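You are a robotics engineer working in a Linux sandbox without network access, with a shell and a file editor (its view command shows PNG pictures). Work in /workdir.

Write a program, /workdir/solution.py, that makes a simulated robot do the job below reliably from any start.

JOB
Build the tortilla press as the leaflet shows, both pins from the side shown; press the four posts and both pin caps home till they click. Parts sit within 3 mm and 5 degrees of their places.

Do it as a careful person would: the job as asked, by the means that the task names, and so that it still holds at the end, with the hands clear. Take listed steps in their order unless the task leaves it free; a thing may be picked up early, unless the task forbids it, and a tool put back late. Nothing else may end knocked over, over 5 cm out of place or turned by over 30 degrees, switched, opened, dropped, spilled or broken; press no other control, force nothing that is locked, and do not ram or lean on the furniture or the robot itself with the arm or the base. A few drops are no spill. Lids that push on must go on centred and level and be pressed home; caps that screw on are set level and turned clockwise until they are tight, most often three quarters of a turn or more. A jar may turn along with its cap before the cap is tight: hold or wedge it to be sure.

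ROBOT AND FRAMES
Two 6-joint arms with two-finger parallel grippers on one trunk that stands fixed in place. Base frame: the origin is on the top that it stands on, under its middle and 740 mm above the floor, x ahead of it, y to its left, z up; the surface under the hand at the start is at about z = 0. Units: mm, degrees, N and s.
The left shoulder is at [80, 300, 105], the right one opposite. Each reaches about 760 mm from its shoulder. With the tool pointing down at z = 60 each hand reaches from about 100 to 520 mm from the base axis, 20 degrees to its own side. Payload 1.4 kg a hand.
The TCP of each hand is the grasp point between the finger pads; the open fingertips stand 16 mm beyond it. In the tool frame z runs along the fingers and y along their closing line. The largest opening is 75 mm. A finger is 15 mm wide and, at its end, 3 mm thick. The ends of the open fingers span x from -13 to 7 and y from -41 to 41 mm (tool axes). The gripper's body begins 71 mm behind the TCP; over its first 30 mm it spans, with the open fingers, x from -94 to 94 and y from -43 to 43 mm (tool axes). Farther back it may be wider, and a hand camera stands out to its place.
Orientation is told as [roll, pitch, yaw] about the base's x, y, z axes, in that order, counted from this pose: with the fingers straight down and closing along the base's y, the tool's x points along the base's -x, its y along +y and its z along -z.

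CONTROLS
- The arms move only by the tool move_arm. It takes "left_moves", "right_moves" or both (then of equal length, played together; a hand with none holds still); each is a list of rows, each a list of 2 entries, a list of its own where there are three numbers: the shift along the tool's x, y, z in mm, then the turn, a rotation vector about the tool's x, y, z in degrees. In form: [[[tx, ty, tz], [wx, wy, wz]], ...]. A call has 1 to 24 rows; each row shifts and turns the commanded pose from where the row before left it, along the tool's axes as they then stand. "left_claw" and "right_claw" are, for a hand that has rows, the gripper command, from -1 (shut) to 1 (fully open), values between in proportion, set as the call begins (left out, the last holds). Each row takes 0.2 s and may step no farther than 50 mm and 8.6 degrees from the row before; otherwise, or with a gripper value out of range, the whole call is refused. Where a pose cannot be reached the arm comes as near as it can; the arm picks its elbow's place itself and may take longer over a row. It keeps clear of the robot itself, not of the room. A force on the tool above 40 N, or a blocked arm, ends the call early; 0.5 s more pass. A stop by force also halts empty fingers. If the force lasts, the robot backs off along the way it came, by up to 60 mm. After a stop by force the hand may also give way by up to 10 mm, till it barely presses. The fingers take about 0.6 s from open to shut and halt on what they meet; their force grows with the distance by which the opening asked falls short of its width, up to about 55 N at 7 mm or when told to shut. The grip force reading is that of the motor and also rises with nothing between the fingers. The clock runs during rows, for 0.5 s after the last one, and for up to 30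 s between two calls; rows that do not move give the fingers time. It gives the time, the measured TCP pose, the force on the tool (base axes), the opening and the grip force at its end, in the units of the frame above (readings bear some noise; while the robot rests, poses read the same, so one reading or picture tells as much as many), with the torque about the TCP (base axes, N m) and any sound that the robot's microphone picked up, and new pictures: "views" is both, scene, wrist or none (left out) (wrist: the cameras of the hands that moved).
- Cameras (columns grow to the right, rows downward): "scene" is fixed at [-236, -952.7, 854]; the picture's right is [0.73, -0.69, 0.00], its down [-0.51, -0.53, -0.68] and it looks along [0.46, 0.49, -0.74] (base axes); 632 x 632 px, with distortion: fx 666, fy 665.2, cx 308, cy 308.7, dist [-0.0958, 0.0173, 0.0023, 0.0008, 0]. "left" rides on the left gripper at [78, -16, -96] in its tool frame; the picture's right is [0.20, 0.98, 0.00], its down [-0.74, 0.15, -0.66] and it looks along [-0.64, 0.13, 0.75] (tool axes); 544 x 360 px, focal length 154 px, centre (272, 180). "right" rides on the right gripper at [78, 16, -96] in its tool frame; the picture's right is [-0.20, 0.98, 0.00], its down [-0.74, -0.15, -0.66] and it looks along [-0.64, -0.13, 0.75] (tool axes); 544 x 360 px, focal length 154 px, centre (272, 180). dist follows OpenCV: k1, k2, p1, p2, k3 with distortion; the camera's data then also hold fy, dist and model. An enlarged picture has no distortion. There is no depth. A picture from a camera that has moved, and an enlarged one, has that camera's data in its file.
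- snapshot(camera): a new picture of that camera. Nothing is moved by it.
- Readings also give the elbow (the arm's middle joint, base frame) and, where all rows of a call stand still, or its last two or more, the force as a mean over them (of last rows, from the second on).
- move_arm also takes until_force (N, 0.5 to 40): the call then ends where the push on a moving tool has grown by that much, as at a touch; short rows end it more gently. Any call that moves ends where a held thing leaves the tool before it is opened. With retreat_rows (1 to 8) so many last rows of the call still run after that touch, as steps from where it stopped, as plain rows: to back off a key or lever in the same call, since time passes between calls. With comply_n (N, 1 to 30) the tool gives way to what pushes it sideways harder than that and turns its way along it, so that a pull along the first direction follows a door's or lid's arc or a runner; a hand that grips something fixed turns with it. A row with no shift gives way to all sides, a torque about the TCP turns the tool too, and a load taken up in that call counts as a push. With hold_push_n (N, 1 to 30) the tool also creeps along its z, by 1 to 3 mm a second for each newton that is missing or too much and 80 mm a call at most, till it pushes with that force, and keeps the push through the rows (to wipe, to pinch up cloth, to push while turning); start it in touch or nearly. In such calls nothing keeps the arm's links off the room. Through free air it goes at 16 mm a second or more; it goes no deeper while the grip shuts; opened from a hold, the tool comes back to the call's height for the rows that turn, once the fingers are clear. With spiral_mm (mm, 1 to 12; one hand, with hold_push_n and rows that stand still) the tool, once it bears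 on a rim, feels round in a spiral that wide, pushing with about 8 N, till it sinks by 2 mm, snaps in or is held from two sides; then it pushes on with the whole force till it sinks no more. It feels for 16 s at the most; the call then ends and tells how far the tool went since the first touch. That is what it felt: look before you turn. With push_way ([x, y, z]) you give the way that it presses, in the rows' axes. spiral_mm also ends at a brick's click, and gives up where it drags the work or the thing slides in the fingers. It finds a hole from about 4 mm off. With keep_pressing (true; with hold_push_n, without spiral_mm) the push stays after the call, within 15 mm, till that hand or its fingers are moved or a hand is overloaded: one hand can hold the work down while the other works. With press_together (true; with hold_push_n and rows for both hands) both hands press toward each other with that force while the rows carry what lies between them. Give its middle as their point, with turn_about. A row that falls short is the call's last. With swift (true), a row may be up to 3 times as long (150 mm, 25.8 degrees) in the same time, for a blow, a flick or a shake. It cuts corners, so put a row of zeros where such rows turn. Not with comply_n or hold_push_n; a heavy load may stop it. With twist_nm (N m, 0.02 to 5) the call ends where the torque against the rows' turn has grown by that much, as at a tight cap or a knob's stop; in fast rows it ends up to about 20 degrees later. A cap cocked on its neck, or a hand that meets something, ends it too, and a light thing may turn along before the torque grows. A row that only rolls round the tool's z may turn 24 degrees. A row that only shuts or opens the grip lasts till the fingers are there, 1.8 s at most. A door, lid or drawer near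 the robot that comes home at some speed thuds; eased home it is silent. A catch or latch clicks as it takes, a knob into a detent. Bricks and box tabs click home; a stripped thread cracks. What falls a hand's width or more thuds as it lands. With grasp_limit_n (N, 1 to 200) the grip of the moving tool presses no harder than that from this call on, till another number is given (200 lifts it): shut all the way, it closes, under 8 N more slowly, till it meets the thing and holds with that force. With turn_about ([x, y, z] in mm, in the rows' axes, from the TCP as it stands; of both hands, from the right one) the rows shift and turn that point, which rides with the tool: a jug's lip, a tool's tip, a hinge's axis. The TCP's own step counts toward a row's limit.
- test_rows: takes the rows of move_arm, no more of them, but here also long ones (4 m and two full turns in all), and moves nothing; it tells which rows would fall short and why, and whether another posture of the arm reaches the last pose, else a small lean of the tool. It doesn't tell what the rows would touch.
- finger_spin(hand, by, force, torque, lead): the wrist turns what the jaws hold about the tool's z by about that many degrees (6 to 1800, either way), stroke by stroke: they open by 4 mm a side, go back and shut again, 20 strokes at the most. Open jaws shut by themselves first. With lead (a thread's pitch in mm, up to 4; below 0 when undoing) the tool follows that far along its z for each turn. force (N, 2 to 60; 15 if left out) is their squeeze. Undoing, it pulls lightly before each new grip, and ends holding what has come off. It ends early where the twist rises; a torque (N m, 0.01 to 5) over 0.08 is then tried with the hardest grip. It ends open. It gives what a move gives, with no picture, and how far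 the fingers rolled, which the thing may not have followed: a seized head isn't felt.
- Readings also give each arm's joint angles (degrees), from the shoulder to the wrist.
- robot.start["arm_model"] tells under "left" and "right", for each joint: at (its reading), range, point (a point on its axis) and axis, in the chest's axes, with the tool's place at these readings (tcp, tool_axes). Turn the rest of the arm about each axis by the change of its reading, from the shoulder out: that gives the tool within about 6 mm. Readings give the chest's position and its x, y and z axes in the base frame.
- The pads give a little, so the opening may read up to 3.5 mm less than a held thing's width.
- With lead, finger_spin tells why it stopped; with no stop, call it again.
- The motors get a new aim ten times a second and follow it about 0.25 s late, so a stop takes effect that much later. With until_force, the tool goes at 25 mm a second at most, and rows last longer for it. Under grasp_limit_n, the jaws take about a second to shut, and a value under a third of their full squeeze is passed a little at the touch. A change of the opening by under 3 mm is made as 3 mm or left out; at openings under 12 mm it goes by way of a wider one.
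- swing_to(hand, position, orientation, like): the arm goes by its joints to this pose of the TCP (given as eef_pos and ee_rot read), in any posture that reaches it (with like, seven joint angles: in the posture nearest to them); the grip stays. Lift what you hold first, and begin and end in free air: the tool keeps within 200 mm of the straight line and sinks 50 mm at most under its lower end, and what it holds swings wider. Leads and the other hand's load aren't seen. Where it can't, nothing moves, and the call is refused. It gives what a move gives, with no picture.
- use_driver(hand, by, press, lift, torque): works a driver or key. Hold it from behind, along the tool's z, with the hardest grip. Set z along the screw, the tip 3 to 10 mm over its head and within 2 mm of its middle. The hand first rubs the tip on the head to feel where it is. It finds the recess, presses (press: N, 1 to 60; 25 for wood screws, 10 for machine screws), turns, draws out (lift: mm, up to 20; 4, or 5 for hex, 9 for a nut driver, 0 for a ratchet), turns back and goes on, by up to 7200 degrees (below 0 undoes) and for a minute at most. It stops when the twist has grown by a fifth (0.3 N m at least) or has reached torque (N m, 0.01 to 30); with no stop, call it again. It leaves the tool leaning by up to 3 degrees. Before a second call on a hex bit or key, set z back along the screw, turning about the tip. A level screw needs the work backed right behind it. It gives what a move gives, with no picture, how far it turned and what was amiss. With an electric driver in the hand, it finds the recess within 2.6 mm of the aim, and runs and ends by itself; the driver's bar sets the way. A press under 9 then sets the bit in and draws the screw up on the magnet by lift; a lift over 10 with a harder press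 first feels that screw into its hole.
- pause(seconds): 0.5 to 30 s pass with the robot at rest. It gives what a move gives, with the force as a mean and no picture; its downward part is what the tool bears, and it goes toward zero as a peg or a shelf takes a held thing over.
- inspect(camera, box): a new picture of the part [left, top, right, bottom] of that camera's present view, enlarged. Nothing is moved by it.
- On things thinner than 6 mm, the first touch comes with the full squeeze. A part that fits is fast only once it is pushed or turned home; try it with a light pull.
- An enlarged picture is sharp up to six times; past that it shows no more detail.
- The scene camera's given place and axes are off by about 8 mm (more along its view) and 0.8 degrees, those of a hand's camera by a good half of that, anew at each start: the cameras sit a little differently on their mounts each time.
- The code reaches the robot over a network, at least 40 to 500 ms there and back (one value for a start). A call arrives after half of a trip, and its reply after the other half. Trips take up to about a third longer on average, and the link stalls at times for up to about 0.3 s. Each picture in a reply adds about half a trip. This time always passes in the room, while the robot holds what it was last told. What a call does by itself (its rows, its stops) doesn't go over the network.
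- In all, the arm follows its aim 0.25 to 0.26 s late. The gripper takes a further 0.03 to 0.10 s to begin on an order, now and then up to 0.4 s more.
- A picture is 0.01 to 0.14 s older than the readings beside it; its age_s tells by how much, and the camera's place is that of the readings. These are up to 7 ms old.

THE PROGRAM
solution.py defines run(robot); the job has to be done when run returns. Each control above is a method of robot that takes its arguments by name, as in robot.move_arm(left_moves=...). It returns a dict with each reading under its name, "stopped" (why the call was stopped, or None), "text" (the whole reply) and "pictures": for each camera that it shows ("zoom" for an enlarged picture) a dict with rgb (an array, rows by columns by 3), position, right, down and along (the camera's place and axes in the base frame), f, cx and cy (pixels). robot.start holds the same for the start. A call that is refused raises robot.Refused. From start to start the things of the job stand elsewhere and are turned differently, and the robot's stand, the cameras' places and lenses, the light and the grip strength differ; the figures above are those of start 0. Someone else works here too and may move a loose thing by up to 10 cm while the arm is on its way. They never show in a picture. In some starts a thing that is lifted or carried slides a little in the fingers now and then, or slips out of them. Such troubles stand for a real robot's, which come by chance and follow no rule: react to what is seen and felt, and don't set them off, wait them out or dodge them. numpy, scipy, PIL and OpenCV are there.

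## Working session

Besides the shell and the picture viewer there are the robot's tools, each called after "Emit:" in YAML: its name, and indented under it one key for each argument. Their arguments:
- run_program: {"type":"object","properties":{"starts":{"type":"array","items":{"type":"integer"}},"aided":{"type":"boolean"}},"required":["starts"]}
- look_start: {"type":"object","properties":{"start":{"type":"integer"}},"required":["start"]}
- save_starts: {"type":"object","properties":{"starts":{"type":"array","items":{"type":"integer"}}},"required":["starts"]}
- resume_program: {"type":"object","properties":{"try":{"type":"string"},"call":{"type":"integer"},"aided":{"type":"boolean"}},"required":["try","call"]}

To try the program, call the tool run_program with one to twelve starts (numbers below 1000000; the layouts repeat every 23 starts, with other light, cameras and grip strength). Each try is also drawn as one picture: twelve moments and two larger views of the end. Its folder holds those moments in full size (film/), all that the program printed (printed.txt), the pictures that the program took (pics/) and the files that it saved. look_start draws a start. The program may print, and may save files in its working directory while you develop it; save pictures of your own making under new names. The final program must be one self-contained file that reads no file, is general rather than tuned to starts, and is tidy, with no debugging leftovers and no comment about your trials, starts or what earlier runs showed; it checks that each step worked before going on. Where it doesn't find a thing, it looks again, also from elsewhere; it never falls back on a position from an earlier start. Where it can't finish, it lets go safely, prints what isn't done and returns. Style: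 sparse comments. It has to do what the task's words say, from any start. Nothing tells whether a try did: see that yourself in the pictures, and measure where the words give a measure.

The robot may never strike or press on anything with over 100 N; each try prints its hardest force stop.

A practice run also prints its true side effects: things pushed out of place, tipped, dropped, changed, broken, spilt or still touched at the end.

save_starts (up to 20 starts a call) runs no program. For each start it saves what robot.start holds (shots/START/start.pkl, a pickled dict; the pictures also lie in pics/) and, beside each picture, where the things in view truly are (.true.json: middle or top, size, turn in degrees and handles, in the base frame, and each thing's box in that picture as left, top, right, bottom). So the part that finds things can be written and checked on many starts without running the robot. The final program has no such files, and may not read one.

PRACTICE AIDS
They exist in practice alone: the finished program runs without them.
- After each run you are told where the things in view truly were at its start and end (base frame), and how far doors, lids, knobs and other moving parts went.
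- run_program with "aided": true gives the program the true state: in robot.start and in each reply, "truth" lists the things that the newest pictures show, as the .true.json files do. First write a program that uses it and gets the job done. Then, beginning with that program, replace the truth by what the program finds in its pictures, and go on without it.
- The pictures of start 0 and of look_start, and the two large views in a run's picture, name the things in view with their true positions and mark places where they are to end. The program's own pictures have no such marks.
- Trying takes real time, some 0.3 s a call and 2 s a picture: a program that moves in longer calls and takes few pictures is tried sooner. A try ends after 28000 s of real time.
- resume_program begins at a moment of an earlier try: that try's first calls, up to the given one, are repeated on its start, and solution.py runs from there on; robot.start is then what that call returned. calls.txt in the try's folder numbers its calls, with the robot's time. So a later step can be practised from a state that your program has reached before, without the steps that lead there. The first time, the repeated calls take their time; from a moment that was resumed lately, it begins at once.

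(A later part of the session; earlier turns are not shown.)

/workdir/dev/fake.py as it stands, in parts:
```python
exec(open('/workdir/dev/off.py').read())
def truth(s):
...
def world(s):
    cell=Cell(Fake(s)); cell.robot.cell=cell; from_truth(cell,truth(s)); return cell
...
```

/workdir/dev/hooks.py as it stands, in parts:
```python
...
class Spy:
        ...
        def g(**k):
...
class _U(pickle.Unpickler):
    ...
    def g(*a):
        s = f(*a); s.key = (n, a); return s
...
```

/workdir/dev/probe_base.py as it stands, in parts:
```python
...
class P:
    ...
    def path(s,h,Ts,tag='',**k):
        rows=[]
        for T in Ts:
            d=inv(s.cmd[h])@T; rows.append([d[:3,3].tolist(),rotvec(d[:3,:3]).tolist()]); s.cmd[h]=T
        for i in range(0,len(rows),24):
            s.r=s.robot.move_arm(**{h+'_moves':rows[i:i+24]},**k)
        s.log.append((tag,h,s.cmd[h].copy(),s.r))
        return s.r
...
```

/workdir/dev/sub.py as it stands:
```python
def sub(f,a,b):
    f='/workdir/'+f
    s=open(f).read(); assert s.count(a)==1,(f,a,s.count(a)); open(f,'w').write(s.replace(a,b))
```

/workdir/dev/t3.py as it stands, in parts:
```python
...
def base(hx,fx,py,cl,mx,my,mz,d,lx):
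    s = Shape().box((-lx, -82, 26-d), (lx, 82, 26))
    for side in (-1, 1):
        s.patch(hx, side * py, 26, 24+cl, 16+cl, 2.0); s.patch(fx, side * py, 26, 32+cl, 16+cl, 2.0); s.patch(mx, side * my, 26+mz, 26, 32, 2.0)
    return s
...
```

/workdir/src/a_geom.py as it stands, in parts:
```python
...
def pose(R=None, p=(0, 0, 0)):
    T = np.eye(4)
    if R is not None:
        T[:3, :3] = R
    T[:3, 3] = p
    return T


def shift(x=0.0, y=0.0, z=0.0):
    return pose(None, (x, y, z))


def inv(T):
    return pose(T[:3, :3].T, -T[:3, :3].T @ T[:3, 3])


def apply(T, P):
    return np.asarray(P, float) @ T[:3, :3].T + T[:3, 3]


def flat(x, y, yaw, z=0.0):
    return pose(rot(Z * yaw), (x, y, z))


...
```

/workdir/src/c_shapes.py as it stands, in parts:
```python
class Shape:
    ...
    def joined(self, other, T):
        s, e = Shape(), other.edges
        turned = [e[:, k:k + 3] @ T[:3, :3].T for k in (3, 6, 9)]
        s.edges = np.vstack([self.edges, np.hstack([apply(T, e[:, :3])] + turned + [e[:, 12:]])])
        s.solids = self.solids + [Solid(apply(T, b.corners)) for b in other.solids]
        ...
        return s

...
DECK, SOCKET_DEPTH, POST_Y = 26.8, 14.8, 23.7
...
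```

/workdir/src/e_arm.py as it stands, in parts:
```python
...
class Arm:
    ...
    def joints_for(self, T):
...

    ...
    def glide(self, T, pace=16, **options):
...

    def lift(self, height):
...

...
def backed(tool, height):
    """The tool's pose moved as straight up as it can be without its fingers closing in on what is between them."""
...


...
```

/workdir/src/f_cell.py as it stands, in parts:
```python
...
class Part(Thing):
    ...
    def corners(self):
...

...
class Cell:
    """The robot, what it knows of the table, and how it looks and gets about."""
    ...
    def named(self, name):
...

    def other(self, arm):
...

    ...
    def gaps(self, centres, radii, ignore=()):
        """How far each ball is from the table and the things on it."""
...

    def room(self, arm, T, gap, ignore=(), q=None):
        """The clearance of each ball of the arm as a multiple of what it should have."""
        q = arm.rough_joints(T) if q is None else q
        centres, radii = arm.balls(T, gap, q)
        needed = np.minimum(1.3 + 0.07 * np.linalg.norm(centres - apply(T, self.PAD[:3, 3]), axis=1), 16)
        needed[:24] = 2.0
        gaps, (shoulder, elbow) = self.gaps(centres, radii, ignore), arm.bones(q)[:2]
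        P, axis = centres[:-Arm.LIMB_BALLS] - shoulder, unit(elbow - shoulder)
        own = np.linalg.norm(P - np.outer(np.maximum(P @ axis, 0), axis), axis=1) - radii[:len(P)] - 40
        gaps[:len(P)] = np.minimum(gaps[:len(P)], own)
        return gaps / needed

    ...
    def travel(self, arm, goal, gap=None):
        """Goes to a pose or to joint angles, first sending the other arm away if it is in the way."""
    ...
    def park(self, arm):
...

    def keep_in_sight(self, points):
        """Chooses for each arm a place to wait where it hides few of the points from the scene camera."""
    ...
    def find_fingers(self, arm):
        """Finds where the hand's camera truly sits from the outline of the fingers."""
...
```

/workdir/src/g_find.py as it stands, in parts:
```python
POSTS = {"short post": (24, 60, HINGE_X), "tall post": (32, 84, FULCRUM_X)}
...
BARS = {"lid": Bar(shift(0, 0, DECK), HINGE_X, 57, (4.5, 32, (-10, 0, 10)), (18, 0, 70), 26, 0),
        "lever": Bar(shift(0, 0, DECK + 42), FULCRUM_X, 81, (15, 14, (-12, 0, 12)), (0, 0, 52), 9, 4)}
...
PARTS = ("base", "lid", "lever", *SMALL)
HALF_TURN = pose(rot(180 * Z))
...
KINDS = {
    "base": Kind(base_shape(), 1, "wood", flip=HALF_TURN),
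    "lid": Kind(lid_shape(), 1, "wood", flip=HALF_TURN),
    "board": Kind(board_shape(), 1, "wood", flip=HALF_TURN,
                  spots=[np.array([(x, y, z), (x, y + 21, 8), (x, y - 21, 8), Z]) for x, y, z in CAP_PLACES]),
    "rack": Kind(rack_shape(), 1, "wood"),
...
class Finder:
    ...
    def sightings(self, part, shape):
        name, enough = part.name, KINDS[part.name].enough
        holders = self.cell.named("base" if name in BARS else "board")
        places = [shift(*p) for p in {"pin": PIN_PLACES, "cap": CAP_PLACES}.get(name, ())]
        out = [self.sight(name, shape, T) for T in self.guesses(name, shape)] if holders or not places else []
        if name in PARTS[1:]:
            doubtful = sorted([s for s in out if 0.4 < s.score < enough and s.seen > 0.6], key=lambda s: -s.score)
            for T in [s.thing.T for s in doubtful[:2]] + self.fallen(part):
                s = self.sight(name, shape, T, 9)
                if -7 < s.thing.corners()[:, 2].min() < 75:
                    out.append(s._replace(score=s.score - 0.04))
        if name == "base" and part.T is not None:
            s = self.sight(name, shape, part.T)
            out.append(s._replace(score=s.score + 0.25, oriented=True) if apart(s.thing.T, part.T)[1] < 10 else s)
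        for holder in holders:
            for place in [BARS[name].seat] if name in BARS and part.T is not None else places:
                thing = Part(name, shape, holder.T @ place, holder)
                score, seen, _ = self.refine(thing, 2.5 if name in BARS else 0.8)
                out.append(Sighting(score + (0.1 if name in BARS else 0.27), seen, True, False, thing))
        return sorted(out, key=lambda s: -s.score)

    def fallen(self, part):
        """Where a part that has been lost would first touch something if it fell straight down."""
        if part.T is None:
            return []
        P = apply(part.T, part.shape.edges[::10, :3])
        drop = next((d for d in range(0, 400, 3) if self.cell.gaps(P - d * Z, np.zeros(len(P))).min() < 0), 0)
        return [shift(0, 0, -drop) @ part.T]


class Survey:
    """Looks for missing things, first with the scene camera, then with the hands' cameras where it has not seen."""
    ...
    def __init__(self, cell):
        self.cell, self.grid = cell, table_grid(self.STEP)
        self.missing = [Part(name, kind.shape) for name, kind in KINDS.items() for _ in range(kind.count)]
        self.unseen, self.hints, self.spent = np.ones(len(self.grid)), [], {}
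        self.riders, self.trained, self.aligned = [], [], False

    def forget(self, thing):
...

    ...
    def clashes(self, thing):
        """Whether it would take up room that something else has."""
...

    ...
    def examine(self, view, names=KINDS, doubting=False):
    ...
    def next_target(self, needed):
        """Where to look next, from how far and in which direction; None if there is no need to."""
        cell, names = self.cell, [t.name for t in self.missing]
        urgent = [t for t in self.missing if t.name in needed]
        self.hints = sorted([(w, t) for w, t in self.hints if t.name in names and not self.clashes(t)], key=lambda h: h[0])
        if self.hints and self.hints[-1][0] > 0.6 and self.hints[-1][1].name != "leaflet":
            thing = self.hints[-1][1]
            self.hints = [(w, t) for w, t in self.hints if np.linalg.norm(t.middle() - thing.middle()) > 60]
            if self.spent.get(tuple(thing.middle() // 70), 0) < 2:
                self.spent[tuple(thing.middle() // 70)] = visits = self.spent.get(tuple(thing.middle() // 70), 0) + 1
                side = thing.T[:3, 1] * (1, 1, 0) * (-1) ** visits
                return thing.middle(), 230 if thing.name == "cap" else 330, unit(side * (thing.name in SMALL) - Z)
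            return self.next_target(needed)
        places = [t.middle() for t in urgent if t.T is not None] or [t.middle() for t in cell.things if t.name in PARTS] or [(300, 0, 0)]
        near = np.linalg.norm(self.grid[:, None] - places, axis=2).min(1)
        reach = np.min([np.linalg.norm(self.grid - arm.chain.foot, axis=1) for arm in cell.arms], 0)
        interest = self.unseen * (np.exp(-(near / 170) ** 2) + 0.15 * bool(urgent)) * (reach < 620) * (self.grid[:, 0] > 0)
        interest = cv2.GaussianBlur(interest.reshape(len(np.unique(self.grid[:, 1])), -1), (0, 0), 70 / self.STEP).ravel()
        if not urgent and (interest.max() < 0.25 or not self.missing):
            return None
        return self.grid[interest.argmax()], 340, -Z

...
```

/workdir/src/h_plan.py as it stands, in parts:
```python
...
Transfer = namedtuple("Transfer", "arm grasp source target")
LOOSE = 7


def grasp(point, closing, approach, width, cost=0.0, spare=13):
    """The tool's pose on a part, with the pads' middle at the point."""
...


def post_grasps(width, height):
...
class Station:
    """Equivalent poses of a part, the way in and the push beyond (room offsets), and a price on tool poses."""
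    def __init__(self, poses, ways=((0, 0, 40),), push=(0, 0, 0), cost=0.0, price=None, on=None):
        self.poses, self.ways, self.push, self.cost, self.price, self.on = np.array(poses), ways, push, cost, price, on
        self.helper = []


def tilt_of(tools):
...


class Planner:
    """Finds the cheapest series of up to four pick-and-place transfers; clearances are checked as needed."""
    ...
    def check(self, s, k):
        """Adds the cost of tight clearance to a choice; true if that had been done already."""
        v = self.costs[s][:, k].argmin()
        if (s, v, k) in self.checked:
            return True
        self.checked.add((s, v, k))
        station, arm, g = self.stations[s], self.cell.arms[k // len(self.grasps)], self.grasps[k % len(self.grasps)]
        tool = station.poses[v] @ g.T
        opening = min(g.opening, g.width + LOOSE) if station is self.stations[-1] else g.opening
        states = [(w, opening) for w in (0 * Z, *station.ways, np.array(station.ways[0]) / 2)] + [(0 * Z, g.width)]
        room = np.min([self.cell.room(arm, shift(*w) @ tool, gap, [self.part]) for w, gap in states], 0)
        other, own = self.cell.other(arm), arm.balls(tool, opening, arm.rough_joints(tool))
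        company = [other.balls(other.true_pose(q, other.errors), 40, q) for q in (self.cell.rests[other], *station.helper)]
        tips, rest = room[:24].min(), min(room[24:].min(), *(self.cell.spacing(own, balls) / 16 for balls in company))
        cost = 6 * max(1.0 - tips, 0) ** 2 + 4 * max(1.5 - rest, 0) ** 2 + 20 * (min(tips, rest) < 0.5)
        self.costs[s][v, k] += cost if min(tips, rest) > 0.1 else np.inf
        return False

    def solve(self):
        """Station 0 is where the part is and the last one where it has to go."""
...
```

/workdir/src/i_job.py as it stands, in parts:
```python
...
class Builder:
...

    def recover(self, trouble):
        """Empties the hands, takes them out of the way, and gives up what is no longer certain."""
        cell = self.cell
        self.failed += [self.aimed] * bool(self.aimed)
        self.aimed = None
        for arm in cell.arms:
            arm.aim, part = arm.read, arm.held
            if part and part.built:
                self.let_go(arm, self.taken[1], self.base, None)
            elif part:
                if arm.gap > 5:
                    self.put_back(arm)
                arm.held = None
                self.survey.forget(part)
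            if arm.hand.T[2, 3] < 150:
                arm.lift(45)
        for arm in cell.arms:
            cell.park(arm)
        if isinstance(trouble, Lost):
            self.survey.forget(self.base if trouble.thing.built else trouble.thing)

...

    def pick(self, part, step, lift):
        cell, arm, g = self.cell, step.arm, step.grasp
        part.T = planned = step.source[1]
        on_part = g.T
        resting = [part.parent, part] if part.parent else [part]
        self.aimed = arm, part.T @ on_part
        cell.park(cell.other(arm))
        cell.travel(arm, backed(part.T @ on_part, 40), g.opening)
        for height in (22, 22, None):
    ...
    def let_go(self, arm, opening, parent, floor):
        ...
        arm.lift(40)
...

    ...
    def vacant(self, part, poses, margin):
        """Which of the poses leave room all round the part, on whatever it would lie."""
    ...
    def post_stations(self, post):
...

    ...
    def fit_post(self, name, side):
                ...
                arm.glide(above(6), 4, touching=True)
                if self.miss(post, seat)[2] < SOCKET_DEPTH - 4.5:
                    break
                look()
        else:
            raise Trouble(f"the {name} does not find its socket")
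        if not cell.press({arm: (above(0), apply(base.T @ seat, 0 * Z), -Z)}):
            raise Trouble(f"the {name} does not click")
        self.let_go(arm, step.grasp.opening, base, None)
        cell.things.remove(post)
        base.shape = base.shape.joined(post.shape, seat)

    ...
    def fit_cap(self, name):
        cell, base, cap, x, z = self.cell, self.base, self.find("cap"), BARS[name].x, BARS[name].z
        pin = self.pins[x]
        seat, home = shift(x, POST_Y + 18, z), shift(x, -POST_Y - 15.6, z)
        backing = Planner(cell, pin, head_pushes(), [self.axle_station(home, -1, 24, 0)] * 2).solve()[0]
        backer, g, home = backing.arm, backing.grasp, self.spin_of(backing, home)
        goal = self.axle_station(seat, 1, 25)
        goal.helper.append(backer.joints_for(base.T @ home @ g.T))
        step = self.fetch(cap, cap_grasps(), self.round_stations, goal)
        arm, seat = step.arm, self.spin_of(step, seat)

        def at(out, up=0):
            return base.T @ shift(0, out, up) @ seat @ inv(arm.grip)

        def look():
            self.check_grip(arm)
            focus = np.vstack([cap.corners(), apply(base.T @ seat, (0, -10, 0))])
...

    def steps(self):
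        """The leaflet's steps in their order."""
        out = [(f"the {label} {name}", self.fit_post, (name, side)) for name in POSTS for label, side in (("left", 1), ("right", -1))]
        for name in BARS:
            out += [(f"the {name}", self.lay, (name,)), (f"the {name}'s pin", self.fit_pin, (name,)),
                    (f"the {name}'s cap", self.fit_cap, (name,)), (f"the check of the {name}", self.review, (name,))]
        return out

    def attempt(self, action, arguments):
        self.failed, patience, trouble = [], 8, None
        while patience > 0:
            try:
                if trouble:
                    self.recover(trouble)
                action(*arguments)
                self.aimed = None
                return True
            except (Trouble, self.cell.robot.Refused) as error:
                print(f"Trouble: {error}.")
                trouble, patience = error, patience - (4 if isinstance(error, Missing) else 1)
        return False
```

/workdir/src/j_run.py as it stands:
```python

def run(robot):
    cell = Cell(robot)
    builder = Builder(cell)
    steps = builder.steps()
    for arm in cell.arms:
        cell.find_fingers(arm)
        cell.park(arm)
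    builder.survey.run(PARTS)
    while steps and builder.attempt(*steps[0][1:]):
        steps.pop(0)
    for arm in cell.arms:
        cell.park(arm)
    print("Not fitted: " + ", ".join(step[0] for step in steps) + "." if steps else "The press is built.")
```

```bash
cd /workdir; cat > /tmp/e3.py <<'E'
import sys; sys.path.insert(0,'/workdir/dev')
from sub import sub
H,J,C,E,G='src/h_plan.py','src/i_job.py','src/f_cell.py','src/e_arm.py','src/g_find.py'
sub(H,'LOOSE = 7\n','')
sub(H,"        self.helper = []\n","        self.helper, self.opening = [], 75\n")
sub(H,"min(g.opening, g.width + LOOSE) if station is self.stations[-1] else g.opening","min(g.opening, station.opening)")
sub(J,"        goal.helper.append(backer.joints_for(base.T @ home @ g.T))\n","        goal.helper, goal.opening = [backer.joints_for(base.T @ home @ g.T)], 25\n")
sub(J,"""        self.let_go(arm, step.grasp.opening, base, None)
        cap.built = True""","""        self.let_go(arm, goal.opening, base, None)
        cap.built = True""")
sub(G,'''    def fallen(self, part):
        """Where a part that has been lost would first touch something if it fell straight down."""
        if part.T is None:
            return []
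        P = apply(part.T, part.shape.edges[::10, :3])
        drop = next((d for d in range(0, 400, 3) if self.cell.gaps(P - d * Z, np.zeros(len(P))).min() < 0), 0)
        return [shift(0, 0, -drop) @ part.T]


''','\n')
sub(G,'''            for T in [s.thing.T for s in doubtful[:2]] + self.fallen(part):''','''            fallen = [] if part.T is None else [shift(0, 0, -self.cell.drop(part)) @ part.T]
            for T in [s.thing.T for s in doubtful[:2]] + fallen:''')
sub(C,'''    def room(self, arm''','''    def drop(self, part):
        """How far a part can go straight down before it touches something."""
        P = apply(part.T, part.shape.edges[::10, :3])
        return next((d for d in range(0, 400, 2) if self.gaps(P - d * Z, np.zeros(len(P)), [part]).min() < 0), 0)

    def room(self, arm''')
sub(G,'''        self.unseen, self.hints, self.spent = np.ones(len(self.grid)), [], {}
        self.examine(''','''        self.unseen, self.spent = np.ones(len(self.grid)), {}
        self.hints = [(0.62, t) for t in self.missing if t.name in needed and t.T is not None]
        self.examine(''')
sub(G,'''        self.hints = sorted([(w, t) for w, t in self.hints if t.name in names and not self.clashes(t)], key=lambda h: h[0])''',
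'''        self.hints = sorted([(w, t) for w, t in self.hints if t.name in names and (t in urgent or not self.clashes(t))], key=lambda h: h[0])''')
a=open(J).read(); i=a.index('    def recover'); j=a.index('    def pick(')
sub(J,a[i:j],'''    def prepare(self):
        for arm in self.cell.arms:
            found = self.cell.find_fingers(arm)
            self.cell.park(arm)
            if not found:
                self.cell.find_fingers(arm)
        self.survey.run(PARTS)

    def withdraw(self):
        """Empties the hands and takes them out of the way."""
        for arm in self.cell.arms:
            arm.aim, part = arm.read, arm.held
            if part and part.built:
                self.let_go(arm, self.taken[1], self.base, None)
            elif part:
                if arm.gap > 5:
                    self.put_back(arm)
                arm.held = None
                self.survey.forget(part)
            if arm.hand.T[2, 3] < 150:
                arm.lift(45)
        for arm in self.cell.arms:
            self.cell.park(arm)

    def put_back(self, arm):
        tool, opening = self.taken
        arm.lift(55)
        try:
            self.cell.park(self.cell.other(arm))
            self.cell.travel(arm, backed(tool, 40))
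        except Trouble:
            tool = shift(0, 0, -self.cell.drop(arm.held)) @ arm.hand.T
        arm.glide(backed(tool, 10))
        arm.glide(tool, 4, touching=True)
        self.let_go(arm, opening, None, None)

    def recover(self, trouble):
        """Gives up what is no longer certain, and looks for it anew."""
        self.failed += [self.aimed] * bool(self.aimed)
        self.aimed = None
        self.withdraw()
        if isinstance(trouble, Lost):
            self.survey.forget(self.base if trouble.thing.built else trouble.thing)
        if not isinstance(trouble, Missing):
            self.survey.run([t.name for t in self.survey.missing if t.T is not None])

''')
a=open(J).read(); i=a.index('    def steps(')
sub(J,a[i:],'''    def steps(self):
        """The leaflet's steps in their order."""
        out = [("finding the parts", self.prepare, ())]
        out += [(f"the {label} {name}", self.fit_post, (name, side)) for name in POSTS for label, side in (("left", 1), ("right", -1))]
        for name in BARS:
            out += [(f"the {name}", self.lay, (name,)), (f"the {name}'s pin", self.fit_pin, (name,)),
                    (f"the {name}'s cap", self.fit_cap, (name,)), (f"the check of the {name}", self.review, (name,))]
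        return out

    def attempt(self, action, arguments=(), recovering=True):
        self.failed, patience, trouble = [], 12, None
        while patience > 0:
            try:
                if trouble and recovering:
                    self.recover(trouble)
                action(*arguments)
                self.aimed = None
                return True
            except (Trouble, self.cell.robot.Refused) as error:
                print(f"Trouble: {error}.")
                trouble, patience = error, patience - (6 if isinstance(error, Missing) else 1)
        return False
''')
open('/workdir/src/j_run.py','w').write('''

def run(robot):
    builder = Builder(Cell(robot))
    steps = builder.steps()
    while steps and builder.attempt(*steps[0][1:]):
        steps.pop(0)
    builder.attempt(builder.withdraw, recovering=False)
    print("Not done: " + ", ".join(step[0] for step in steps) + "." if steps else "The press is built.")
''')
E
python3 /tmp/e3.py; grep -n "def next_target" -A26 src/g_find.py | head -5; sh dev/b.sh full; cat > dev/q4.py <<'E'
# random drops of posts on / near the base: is there a plan?
import sys
A=sys.argv[1:]
exec(open('/workdir/dev/fake.py').read().split("if __name__")[0])
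rng=np.random.default_rng(1)
for s in map(int,A):
    cell=world(s); b=Builder(cell); b.base=base=cell.named('base')[0]; out=[]; t0=time.time()
    cell.keep_in_sight(apply(b.base.T, [(x, y, 50) for x in range(-130, 131, 20) for y in range(-100, 101, 25)]))
    for name,(w,h,x) in POSTS.items():
      for side in (1,-1):
        p=cell.named(name)[0]; seat=shift(x,side*POST_Y,12); T0=p.T
        for k in range(3):
            while True:
                R=KINDS[name].rests[rng.integers(2)]; xy=rng.uniform((-100,-60),(100,60)) if k else apply(inv(base.T),T0[:3,3])[:2]+rng.normal(0,10,2)
                T=base.T@flat(*xy,rng.uniform(0,360),DECK*(k>0)-(p.shape.corners()@R[2]).min())@pose(R)@shift(0,0,-h/2)
                if b.vacant(p,T[None],2)[0]: break
            p.T=T
            goal=Station([base.T @ seat, base.T @ seat @ HALF_TURN], [(0, 0, 45)], price=lambda arm, tools: (tilt_of(tools) / 9) ** 2)
            try: P=Planner(cell,p,post_grasps(w,h),[Station([T]),*b.post_stations(p),goal]); n=len(P.solve()); out.append(f'{n}:{P.total:.0f}')
            except Trouble: out.append(f'NO{T[:2,3].round()}')
        cell.things.remove(p); base.shape=base.shape.joined(p.shape,seat)
    print(s,f'{time.time()-t0:.0f}s',*out,flush=True)
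E
F=q4 sh dev/fk.sh
```

```text
329:    def next_target(self, needed):
330-        """Where to look next, from how far and in which direction; None if there is no need to."""
331-        cell, names = self.cell, [t.name for t in self.missing]
332-        urgent = [t for t in self.missing if t.name in needed]
333-        self.hints = sorted([(w, t) for w, t in self.hints if t.name in names and (t in urgent or not self.clashes(t))], key=lambda h: h[0])
0 8s 3:25 2:19 2:16 2:16 2:16 3:23 3:25 2:18 2:20 2:18 2:18 2:22
1 8s 2:24 2:24 2:24 3:27 3:28 2:20 3:24 2:17 2:22 2:17 2:18 2:18
2 12s 2:17 2:17 3:24 3:23 3:24 3:23 2:22 2:17 3:24 3:24 3:24 2:19
3 7s 2:19 2:18 2:18 2:23 3:27 2:20 2:21 2:17 2:17 2:17 2:18 3:24
4 8s 2:20 2:19 2:20 2:21 2:20 2:21 2:17 3:24 2:17 2:17 2:17 2:17
Traceback (most recent call last):
  File "/workdir/dev/q4.py", line 11, in <module>
    p=cell.named(name)[0]; seat=shift(x,side*POST_Y,12); T0=p.T
      ~~~~~~~~~~~~~~~~^^^
IndexError: list index out of range
11 8s 2:19 2:18 2:19 2:22 2:21 2:20 3:24 2:17 2:17 2:20 2:17 2:17
12 11s 2:20 3:23 2:19 2:17 3:23 3:23 2:17 2:17 2:18 NO[ 108. -415.] 2:17 2:17
13 11s 3:25 2:19 2:19 2:23 2:20 2:20 3:24 2:19 2:17 3:24 2:18 3:24
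14 10s 3:26 2:20 2:19 3:25 2:20 2:19 3:24 2:17 3:24 3:25 2:17 2:17
15 12s 3:25 3:25 3:24 2:20 2:18 2:17 3:24 2:18 2:17 2:17 3:24 2:17
16 11s 3:25 3:25 2:18 3:28 2:20 3:27 2:17 2:17 3:24 2:18 2:18 2:17
17 9s 2:20 2:20 2:20 2:24 2:24 3:31 3:24 2:18 2:17 2:18 3:24 3:24
18 17s 3:24 3:24 3:24 2:19 2:17 3:23 2:17 2:18 3:24 2:18 2:17 3:24
19 8s 2:23 2:24 2:23 2:21 2:20 2:20 3:24 2:17 2:20 2:24 2:19 2:17
20 12s 2:19 2:18 2:18 2:19 2:17 2:17 2:17 2:17 2:17 3:24 2:17 2:19
21 10s 2:18 2:16 2:17 2:20 2:16 2:17 2:19 2:22 2:20 3:27 2:18 3:28
22 9s 3:27 2:20 2:20 2:22 2:22 2:22 2:17 2:17 2:20 2:21 3:24 3:24
```

```bash
cd /workdir; sed -i 's/        p=cell.named(name)\[0\]; seat/        if not cell.named(name): continue\n        p=cell.named(name)[0]; seat/' dev/q4.py; pgrep -fa "free -m" | head; (nohup sh -c 'while true; do free -m | grep Mem >> /tmp/mem2.txt; sleep 20; done' >/dev/null 2>&1 &)
```

```text
(no output)
```

Emit:
run_program:
  starts: [23,29,44,24,45]

```text
start 23: the program ran to its end; ended at 1102 s after 655 calls; force stops 0; side effects: none; picture: runs/026_start23/film.png
truly, at the start (base frame, mm): press base middle [289.0, -369.0, 14.0], turned -88.0 degrees; press lid middle [225.0, -131.0, 21.0], turned 58.0 degrees; press lever middle [389.0, -70.0, 25.0], turned -2.0 degrees; hinge pin middle [181.0, -699.0, 22.0], turned 0.0 degrees; hinge pin middle [236.0, -699.0, 22.0], turned 0.0 degrees; short post middle [398.0, -738.0, 8.0], turned 159.0 degrees; short post middle [102.0, -501.0, 8.0], turned -73.0 degrees; tall post middle [69.0, -693.0, 8.0], turned -45.0 degrees; tall post middle [402.0, -669.0, 8.0], turned -1.0 degrees; pin cap middle [288.0, -660.0, 17.0], turned -180.0 degrees; pin cap middle [288.0, -720.0,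 17.0], turned -180.0 degrees; gift crate middle [297.0, 215.0, 20.0], turned -90.0 degrees; tortilla press leaflet middle [559.0, -427.0, 133.0], turned -89.0 degrees; cactus jelly jar middle [270.0, 45.0, 41.0], turned -90.0 degrees; post rack middle [205.0, -545.0, 10.0], turned -90.0 degrees; cactus jelly jar middle [160.0, 45.0, 41.0], turned -90.0 degrees
truly, at the end (base frame, mm): press base middle [251.0, -633.0, 32.0], turned -88.0 degrees; press lid middle [269.0, -637.0, 64.0], turned -86.0 degrees; press lever middle [274.0, -635.0, 110.0], turned -88.0 degrees; hinge pin middle [157.0, -690.0, 108.0], turned -9.0 degrees; hinge pin middle [356.0, -633.0, 61.0], turned -180.0 degrees; short post middle [355.0, -654.0, 46.0], turned 91.0 degrees; tall post middle [154.0, -661.0, 85.0], turned 92.0 degrees; tall post middle [153.0, -614.0, 87.0], turned 92.0 degrees; pin cap middle [355.0, -590.0, 63.0], turned -173.0 degrees; pin cap middle [284.0, -725.0, 17.0], turned -173.0 degrees; post rack middle [206.0, -545.0, 10.0], turned -91.0 degrees; gift crate middle [297.0, 215.0, 20.0], turned -90.0 degrees; pin board middle [230.0, -702.0, 11.0], turned -88.0 degrees
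Trouble: the tall post has moved.
Trouble: the pin is not seen where it was expected.
Trouble: the pin is not seen where it was expected.
Trouble: the pin is not seen where it was expected.
Trouble: the pin is not seen where it was expected.
Trouble: the pin does not go through.
Traceback (most recent call last):
  File "solution.py", line 2377, in run
    try: _run(Spy(robot))
         ~~~~^^^^^^^^^^^^
  File "solution.py", line 2178, in run
    while steps and builder.attempt(*steps[0][1:]):
                    ~~~~~~~~~~~~~~~^^^^^^^^^^^^^^^
  File "solution.py", line 2166, in attempt
    action(*arguments)
    ~~~~~~^^^^^^^^^^^^
  File "solution.py", line 2364, in g
    return f(self, *a)
  File "solution.py", line 2052, in fit_pin
    self.review(name)
    ~~~~~~~~~~~^^^^^^
  File "solution.py", line 2364, in g
    return f(self, *a)
  File "solution.py", line 2013, in review
    cell, part = self.cell, self.cell.named(name)[0]
                            ~~~~~~~~~~~~~~~~~~~~~^^^
IndexError: list index out of range

start 29: the program ran to its end; ended at 797 s after 456 calls; force stops 0; side effects: tp post1 on the floor; picture: runs/026_start29/film.png
truly, at the start (base frame, mm): press base middle [358.0, -328.0, 14.0], turned -92.0 degrees; press lid middle [189.0, -80.0, 21.0], turned -98.0 degrees; press lever middle [417.0, -81.0, 25.0], turned -7.0 degrees; hinge pin middle [221.0, -656.0, 22.0], turned 2.0 degrees; hinge pin middle [276.0, -654.0, 22.0], turned 2.0 degrees; short post middle [390.0, -463.0, 8.0], turned -38.0 degrees; short post middle [57.0, -504.0, 8.0], turned -103.0 degrees; tall post middle [452.0, -659.0, 8.0], turned -51.0 degrees; tall post middle [382.0, -532.0, 8.0], turned -151.0 degrees; pin cap middle [328.0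, -613.0, 17.0], turned -178.0 degrees; pin cap middle [330.0, -673.0, 17.0], turned -178.0 degrees; gift crate middle [347.0, 265.0, 20.0], turned -90.0 degrees; pin board middle [276.0, -650.0, 11.0], turned -88.0 degrees; cactus jelly jar middle [320.0, 95.0, 41.0], turned -90.0 degrees; post rack middle [255.0, -495.0, 10.0], turned -90.0 degrees; cactus jelly jar middle [210.0, 95.0, 41.0], turned -90.0 degrees
truly, at the end (base frame, mm): press base middle [358.0, -328.0, 14.0], turned -92.0 degrees; press lid middle [189.0, -80.0, 21.0], turned -98.0 degrees; press lever middle [417.0, -81.0, 25.0], turned -7.0 degrees; hinge pin middle [221.0, -656.0, 22.0], turned 2.0 degrees; hinge pin middle [276.0, -654.0, 22.0], turned 2.0 degrees; short post middle [459.0, -308.0, 42.0], turned 88.0 degrees; short post middle [457.0, -356.0, 42.0], turned 88.0 degrees; tall post middle [255.0, -299.0, 54.0], turned 88.0 degrees; tall post middle [-283.0, -679.0, -732.0], turned 172.0 degrees; pin cap middle [328.0, -613.0, 17.0], turned -178.0 degrees; pin cap middle [330.0, -673.0, 17.0], turned -178.0 degrees; gift crate middle [347.0, 265.0, 20.0], turned -90.0 degrees; post rack middle [255.0, -495.0, 10.0], turned -90.0 degrees; cactus jelly jar middle [210.0, 95.0, 41.0], turned -90.0 degrees; cactus jelly jar middle [320.0, 95.0, 41.0], turned -90.0 degrees
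Trouble: the tall post is not seen where it was expected.
Trouble: the tall post cannot be found.
Trouble: the tall post cannot be found.
Not done: the right tall post, the lid, the lid's pin, the lid's cap, the check of the lid, the lever, the lever's pin, the lever's cap, the check of the lever.

start 44: the program ran to its end; ended at 1047 s after 590 calls; force stops 1, the hardest at 48 N; side effects: none; picture: runs/026_start44/film.png
truly, at the start (base frame, mm): press base middle [300.0, 93.0, 14.0], turned 88.0 degrees; press lid middle [249.0, 313.0, 21.0], turned -105.0 degrees; press lever middle [557.0, 275.0, 25.0], turned -93.0 degrees; hinge pin middle [233.0, -260.0, 22.0], turned -3.0 degrees; hinge pin middle [288.0, -262.0, 22.0], turned -3.0 degrees; short post middle [415.0, -71.0, 8.0], turned 125.0 degrees; short post middle [127.0, -74.0, 8.0], turned 162.0 degrees; tall post middle [438.0, -284.0, 8.0], turned 159.0 degrees; tall post middle [32.0, -140.0, 8.0], turned 163.0 degrees; pin cap middle [342.0, -225.0, 17.0], turned 178.0 degrees; pin cap middle [340.0, -285.0, 17.0], turned 178.0 degrees; pin board middle [288.0, -258.0, 11.0], turned -92.0 degrees; cactus jelly jar middle [320.0, 495.0, 41.0], turned -90.0 degrees; post rack middle [255.0, -95.0, 10.0], turned -90.0 degrees; cactus jelly jar middle [210.0, 495.0, 41.0], turned -90.0 degrees; tortilla press leaflet middle [602.0, -84.0, 133.0], turned -89.0 degrees
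truly, at the end (base frame, mm): press base middle [300.0, 93.0, 14.0], turned 88.0 degrees; press lid middle [266.0, 318.0, 21.0], turned -96.0 degrees; press lever middle [557.0, 275.0, 25.0], turned -93.0 degrees; hinge pin middle [233.0, -260.0, 22.0], turned -3.0 degrees; hinge pin middle [288.0, -262.0, 22.0], turned -3.0 degrees; tall post middle [405.0, 114.0, 54.0], turned -92.0 degrees; tall post middle [404.0, 67.0, 54.0], turned -92.0 degrees; pin cap middle [342.0, -225.0, 17.0], turned 178.0 degrees; pin cap middle [340.0, -285.0, 17.0], turned 178.0 degrees; pin board middle [288.0, -258.0, 11.0], turned -92.0 degrees; cactus jelly jar middle [210.0, 495.0, 41.0], turned -90.0 degrees; post rack middle [255.0, -95.0, 10.0], turned -90.0 degrees
Trouble: the right hand does not get to its aim.
Trouble: the tall post has moved.
Trouble: the jar is not seen where it was expected.
Trouble: the jar is not seen where it was expected.
Trouble: the jar is not seen where it was expected.
Trouble: the jar is not seen where it was expected.
Trouble: the jar is not seen where it was expected.
Trouble: the jar is not seen where it was expected.
Trouble: the jar is not seen where it was expected.
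Trouble: the jar is not seen where it was expected.
Trouble: the jar is not seen where it was expected.
Trouble: the jar is not seen where it was expected.
Trouble: the jar is not seen where it was expected.
Trouble: the jar is not seen where it was expected.
Not done: the lid, the lid's pin, the lid's cap, the check of the lid, the lever, the lever's pin, the lever's cap, the check of the lever.

start 24: the program ran to its end; ended at 1268 s after 579 calls; force stops 0; side effects: none; picture: runs/026_start24/film.png
truly, at the start (base frame, mm): press base middle [345.0, -28.0, 14.0], turned -92.0 degrees; press lid middle [233.0, 165.0, 21.0], turned 87.0 degrees; press lever middle [350.0, 296.0, 25.0], turned 88.0 degrees; hinge pin middle [200.0, -365.0, 22.0], turned 11.0 degrees; hinge pin middle [253.0, -354.0, 22.0], turned 11.0 degrees; short post middle [157.0, -69.0, 8.0], turned -125.0 degrees; short post middle [440.0, -227.0, 8.0], turned 37.0 degrees; tall post middle [84.0, -74.0, 8.0], turned -108.0 degrees; tall post middle [410.0, -376.0, 8.0], turned 179.0 degrees; pin cap middle [297.0, -305.0, 17.0], turned -169.0 degrees; pin cap middle [309.0, -364.0, 17.0], turned -169.0 degrees; cactus jelly jar middle [320.0, 395.0, 41.0], turned -90.0 degrees; pin board middle [252.0, -350.0, 11.0], turned -79.0 degrees; post rack middle [255.0, -195.0, 10.0], turned -90.0 degrees; cactus jelly jar middle [210.0, 395.0, 41.0], turned -90.0 degrees; tortilla press leaflet middle [601.0, -72.0, 133.0], turned -88.0 degrees
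truly, at the end (base frame, mm): press base middle [345.0, -28.0, 14.0], turned -92.0 degrees; press lid middle [357.0, -29.0, 48.0], turned -92.0 degrees; press lever middle [350.0, 296.0, 25.0], turned 88.0 degrees; hinge pin middle [201.0, -364.0, 22.0], turned 11.0 degrees; hinge pin middle [444.0, -53.0, 57.0], turned -179.0 degrees; short post middle [446.0, -8.0, 42.0], turned 88.0 degrees; short post middle [444.0, -55.0, 42.0], turned -92.0 degrees; tall post middle [242.0, -2.0, 54.0], turned 88.0 degrees; tall post middle [240.0, -49.0, 54.0], turned -92.0 degrees; pin cap middle [299.0, -306.0, 17.0], turned -169.0 degrees; pin cap middle [310.0, -365.0, 17.0], turned -169.0 degrees; gift crate middle [347.0, 565.0, 20.0], turned -90.0 degrees; cactus jelly jar middle [210.0, 395.0, 41.0], turned -90.0 degrees; cactus jelly jar middle [320.0, 395.0, 41.0], turned -90.0 degrees; pin board middle [253.0, -350.0, 11.0], turned -79.0 degrees; post rack middle [255.0, -195.0, 10.0], turned -90.0 degrees
Trouble: the pin has moved.
Trouble: the pin does not go through.
Trouble: the cap cannot be found.
Trouble: the cap cannot be found.
Not done: the lid's cap, the check of the lid, the lever, the lever's pin, the lever's cap, the check of the lever.

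start 45: the program ran to its end; ended at 365 s after 285 calls; force stops 0; side effects: none; picture: runs/026_start45/film.png
truly, at the start (base frame, mm): press base middle [334.0, 31.0, 14.0], turned -91.0 degrees; press lid middle [272.0, 244.0, 21.0], turned 98.0 degrees; press lever middle [425.0, 298.0, 25.0], turned -3.0 degrees; hinge pin middle [293.0, -299.0, 22.0], turned 0.0 degrees; hinge pin middle [348.0, -298.0, 22.0], turned 0.0 degrees; short post middle [392.0, -165.0, 8.0], turned 141.0 degrees; short post middle [117.0, -147.0, 8.0], turned 81.0 degrees; tall post middle [231.0, -351.0, 12.0], turned -128.0 degrees; tall post middle [147.0, 11.0, 8.0], turned -60.0 degrees; pin cap middle [400.0, -259.0, 17.0], turned -180.0 degrees; pin cap middle [401.0, -319.0, 17.0], turned -180.0 degrees; pin board middle [348.0, -294.0, 11.0], turned -90.0 degrees; cactus jelly jar middle [320.0, 445.0, 41.0], turned -90.0 degrees; post rack middle [255.0, -145.0, 10.0], turned -90.0 degrees; cactus jelly jar middle [210.0, 445.0, 41.0], turned -90.0 degrees; tortilla press leaflet middle [602.0, 53.0, 133.0], turned -87.0 degrees
truly, at the end (base frame, mm): press base middle [333.0, 31.0, 14.0], turned -91.0 degrees; press lid middle [272.0, 244.0, 21.0], turned 98.0 degrees; press lever middle [425.0, 298.0, 25.0], turned -3.0 degrees; hinge pin middle [293.0, -299.0, 22.0], turned 0.0 degrees; hinge pin middle [348.0, -298.0, 22.0], turned 0.0 degrees; short post middle [434.0, 53.0, 42.0], turned -92.0 degrees; short post middle [433.0, 6.0, 42.0], turned -91.0 degrees; tall post middle [231.0, -351.0, 12.0], turned -128.0 degrees; tall post middle [230.0, 57.0, 54.0], turned 89.0 degrees; pin cap middle [400.0, -259.0, 17.0],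 turned -180.0 degrees; pin cap middle [401.0, -319.0, 17.0], turned -180.0 degrees; cactus jelly jar middle [210.0, 445.0, 41.0], turned -90.0 degrees; cactus jelly jar middle [320.0, 445.0, 41.0], turned -90.0 degrees; gift crate middle [347.0, 615.0, 20.0], turned -90.0 degrees; pin board middle [348.0, -294.0, 11.0], turned -90.0 degrees
Trouble: no hand can bring the tall post to its place.
Trouble: no hand can bring the tall post to its place.
Trouble: no hand can bring the tall post to its place.
Trouble: no hand can bring the tall post to its place.
Trouble: no hand can bring the tall post to its place.
Trouble: no hand can bring the tall post to its place.
Trouble: no hand can bring the tall post to its place.
Trouble: no hand can bring the tall post to its place.
Trouble: no hand can bring the tall post to its place.
Trouble: no hand can bring the tall post to its place.
Trouble: no hand can bring the tall post to its place.
Trouble: no hand can bring the tall post to its place.
Not done: the right tall post, the lid, the lid's pin, the lid's cap, the check of the lid, the lever, the lever's pin, the lever's cap, the check of the lever.
```

```bash
cd /workdir; sort -k3 -n /tmp/mem2.txt | tail -1; grep -E "TROUBLE|checkpoint|plan |END" runs/026_start23/log.txt | cut -c1-220
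```

```text
Mem:            3984        1898        1883          13         429        2085
[32] checkpoint fit_post
[32] plan short post 23.2 3.5s | r w24/37 tilt 0>0 to [ 287. -383.   47.] | r w24/37 tilt 30>-60 to [ 310. -318.   80.] | r w24/37 tilt -0>0 to [ 393. -338.   70.]
[47] plan short post 16.2 0.2s | r w24/37 tilt 30>-60 to [ 316. -408.   80.] | r w24/37 tilt 0>0 to [ 393. -338.   70.]
[61] plan short post 7.0 0.0s | r w24/37 tilt 0>-0 to [ 393. -337.   70.]
[83] checkpoint fit_post
[83] plan short post 25.3 0.7s | r w24/37 tilt -30>-30 to [ 296. -350.   46.] | r w24/37 tilt 30>-60 to [ 315. -407.   80.] | r w24/37 tilt -0>-0 to [ 393. -384.   70.]
[98] plan short post 16.2 0.1s | r w24/37 tilt 30>-60 to [ 316. -408.   80.] | r w24/37 tilt 0>-0 to [ 393. -384.   70.]
[112] plan short post 7.0 0.0s | r w24/37 tilt 0>0 to [ 393. -383.   70.]
[131] checkpoint fit_post
[131] plan tall post 17.5 0.1s | r w32/45 tilt -30>60 to [ 309. -317.  105.] | r w32/45 tilt -0>0 to [ 188. -344.   94.]
[133] TROUBLE the tall post has moved ['attempt:2166', 'g:2364', 'fit_post:1882', 'fetch:1867', 'pick:1783']
[144] checkpoint fit_post
[144] plan tall post 19.6 0.6s | r w32/45 tilt -23>68 to [ 309. -317.  104.] | r w32/45 tilt -0>0 to [ 188. -344.   94.]
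[160] plan tall post 8.2 0.0s | r w32/45 tilt 0>0 to [ 188. -344.   94.]
[184] checkpoint fit_post
[184] plan tall post 16.8 0.1s | r w32/45 tilt -30>60 to [ 259. -423.  105.] | r w32/45 tilt -0>-0 to [ 190. -391.   94.]
[197] plan tall post 7.5 0.0s | r w32/45 tilt 0>-0 to [ 190. -391.   94.]
[220] checkpoint lay
[220] plan lid 7.0 0.0s | r w30/46 tilt 0>0 to [ 297. -365.   68.]
[250] checkpoint fit_pin
[250] plan pin 14.4 0.0s | r w18/29 tilt -16>-7 to [ 392. -419.   68.]
[314] TROUBLE the pin is not seen where it was expected ['attempt:2166', 'g:2364', 'fit_pin:2084', 'look:2064', 'observe2:2250', 'observe:981']
[331] checkpoint fit_pin
[331] checkpoint review
[334] checkpoint lay
[334] plan pin 15.3 0.0s | r w18/29 tilt -15>-16 to [ 397. -416.   68.]
[336] TROUBLE the pin is not seen where it was expected ['attempt:2166', 'g:2364', 'fit_pin:2055', 'fetch:1867', 'pick:1780', 'observe2:2250', 'observe:981']
[347] checkpoint fit_pin
[347] checkpoint review
[350] checkpoint lay
[350] plan pin 17.8 0.2s | r w18/29 tilt -15>-16 to [ 397. -416.   68.]
[354] TROUBLE the pin is not seen where it was expected ['attempt:2166', 'g:2364', 'fit_pin:2055', 'fetch:1867', 'pick:1780', 'observe2:2250', 'observe:981']
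[365] checkpoint fit_pin
[365] checkpoint review
[368] checkpoint lay
[368] plan pin 20.2 0.6s | r w18/29 tilt -30>-30 to [ 396. -414.   67.]
[397] TROUBLE the pin is not seen where it was expected ['attempt:2166', 'g:2364', 'fit_pin:2084', 'look:2064', 'observe2:2250', 'observe:981']
[414] checkpoint fit_pin
[414] checkpoint review
[417] checkpoint lay
[417] plan pin 20.3 0.6s | r w18/29 tilt -10>-36 to [ 389. -417.   66.]
[453] checkpoint fit_cap
[453] plan pin 7.2 0.0s | r w0/0 tilt -14>-14 to [ 393. -412.   70.]
[453] plan cap 20.7 0.6s | r w18/29 tilt -15>0 to [ 207. -226.   22.] | l w18/29 tilt -45>-60 to [ 384. -307.   64.]
[467] plan cap 12.5 0.0s | l w18/29 tilt -45>-60 to [ 384. -307.   64.]
[505] checkpoint review
[511] checkpoint lay
[511] checkpoint lay
[511] plan lever 7.0 0.0s | r w30/46 tilt 0>-0 to [ 308. -363.   92.]
[541] checkpoint fit_pin
[541] plan pin 14.1 0.0s | r w18/29 tilt -16>-5 to [ 191. -425.   92.]
[576] TROUBLE the pin does not go through ['attempt:2166', 'g:2364', 'fit_pin:2088']
[655] checkpoint fit_pin
[655] checkpoint review
[655] END 3178s cpu 174s MB 556
```

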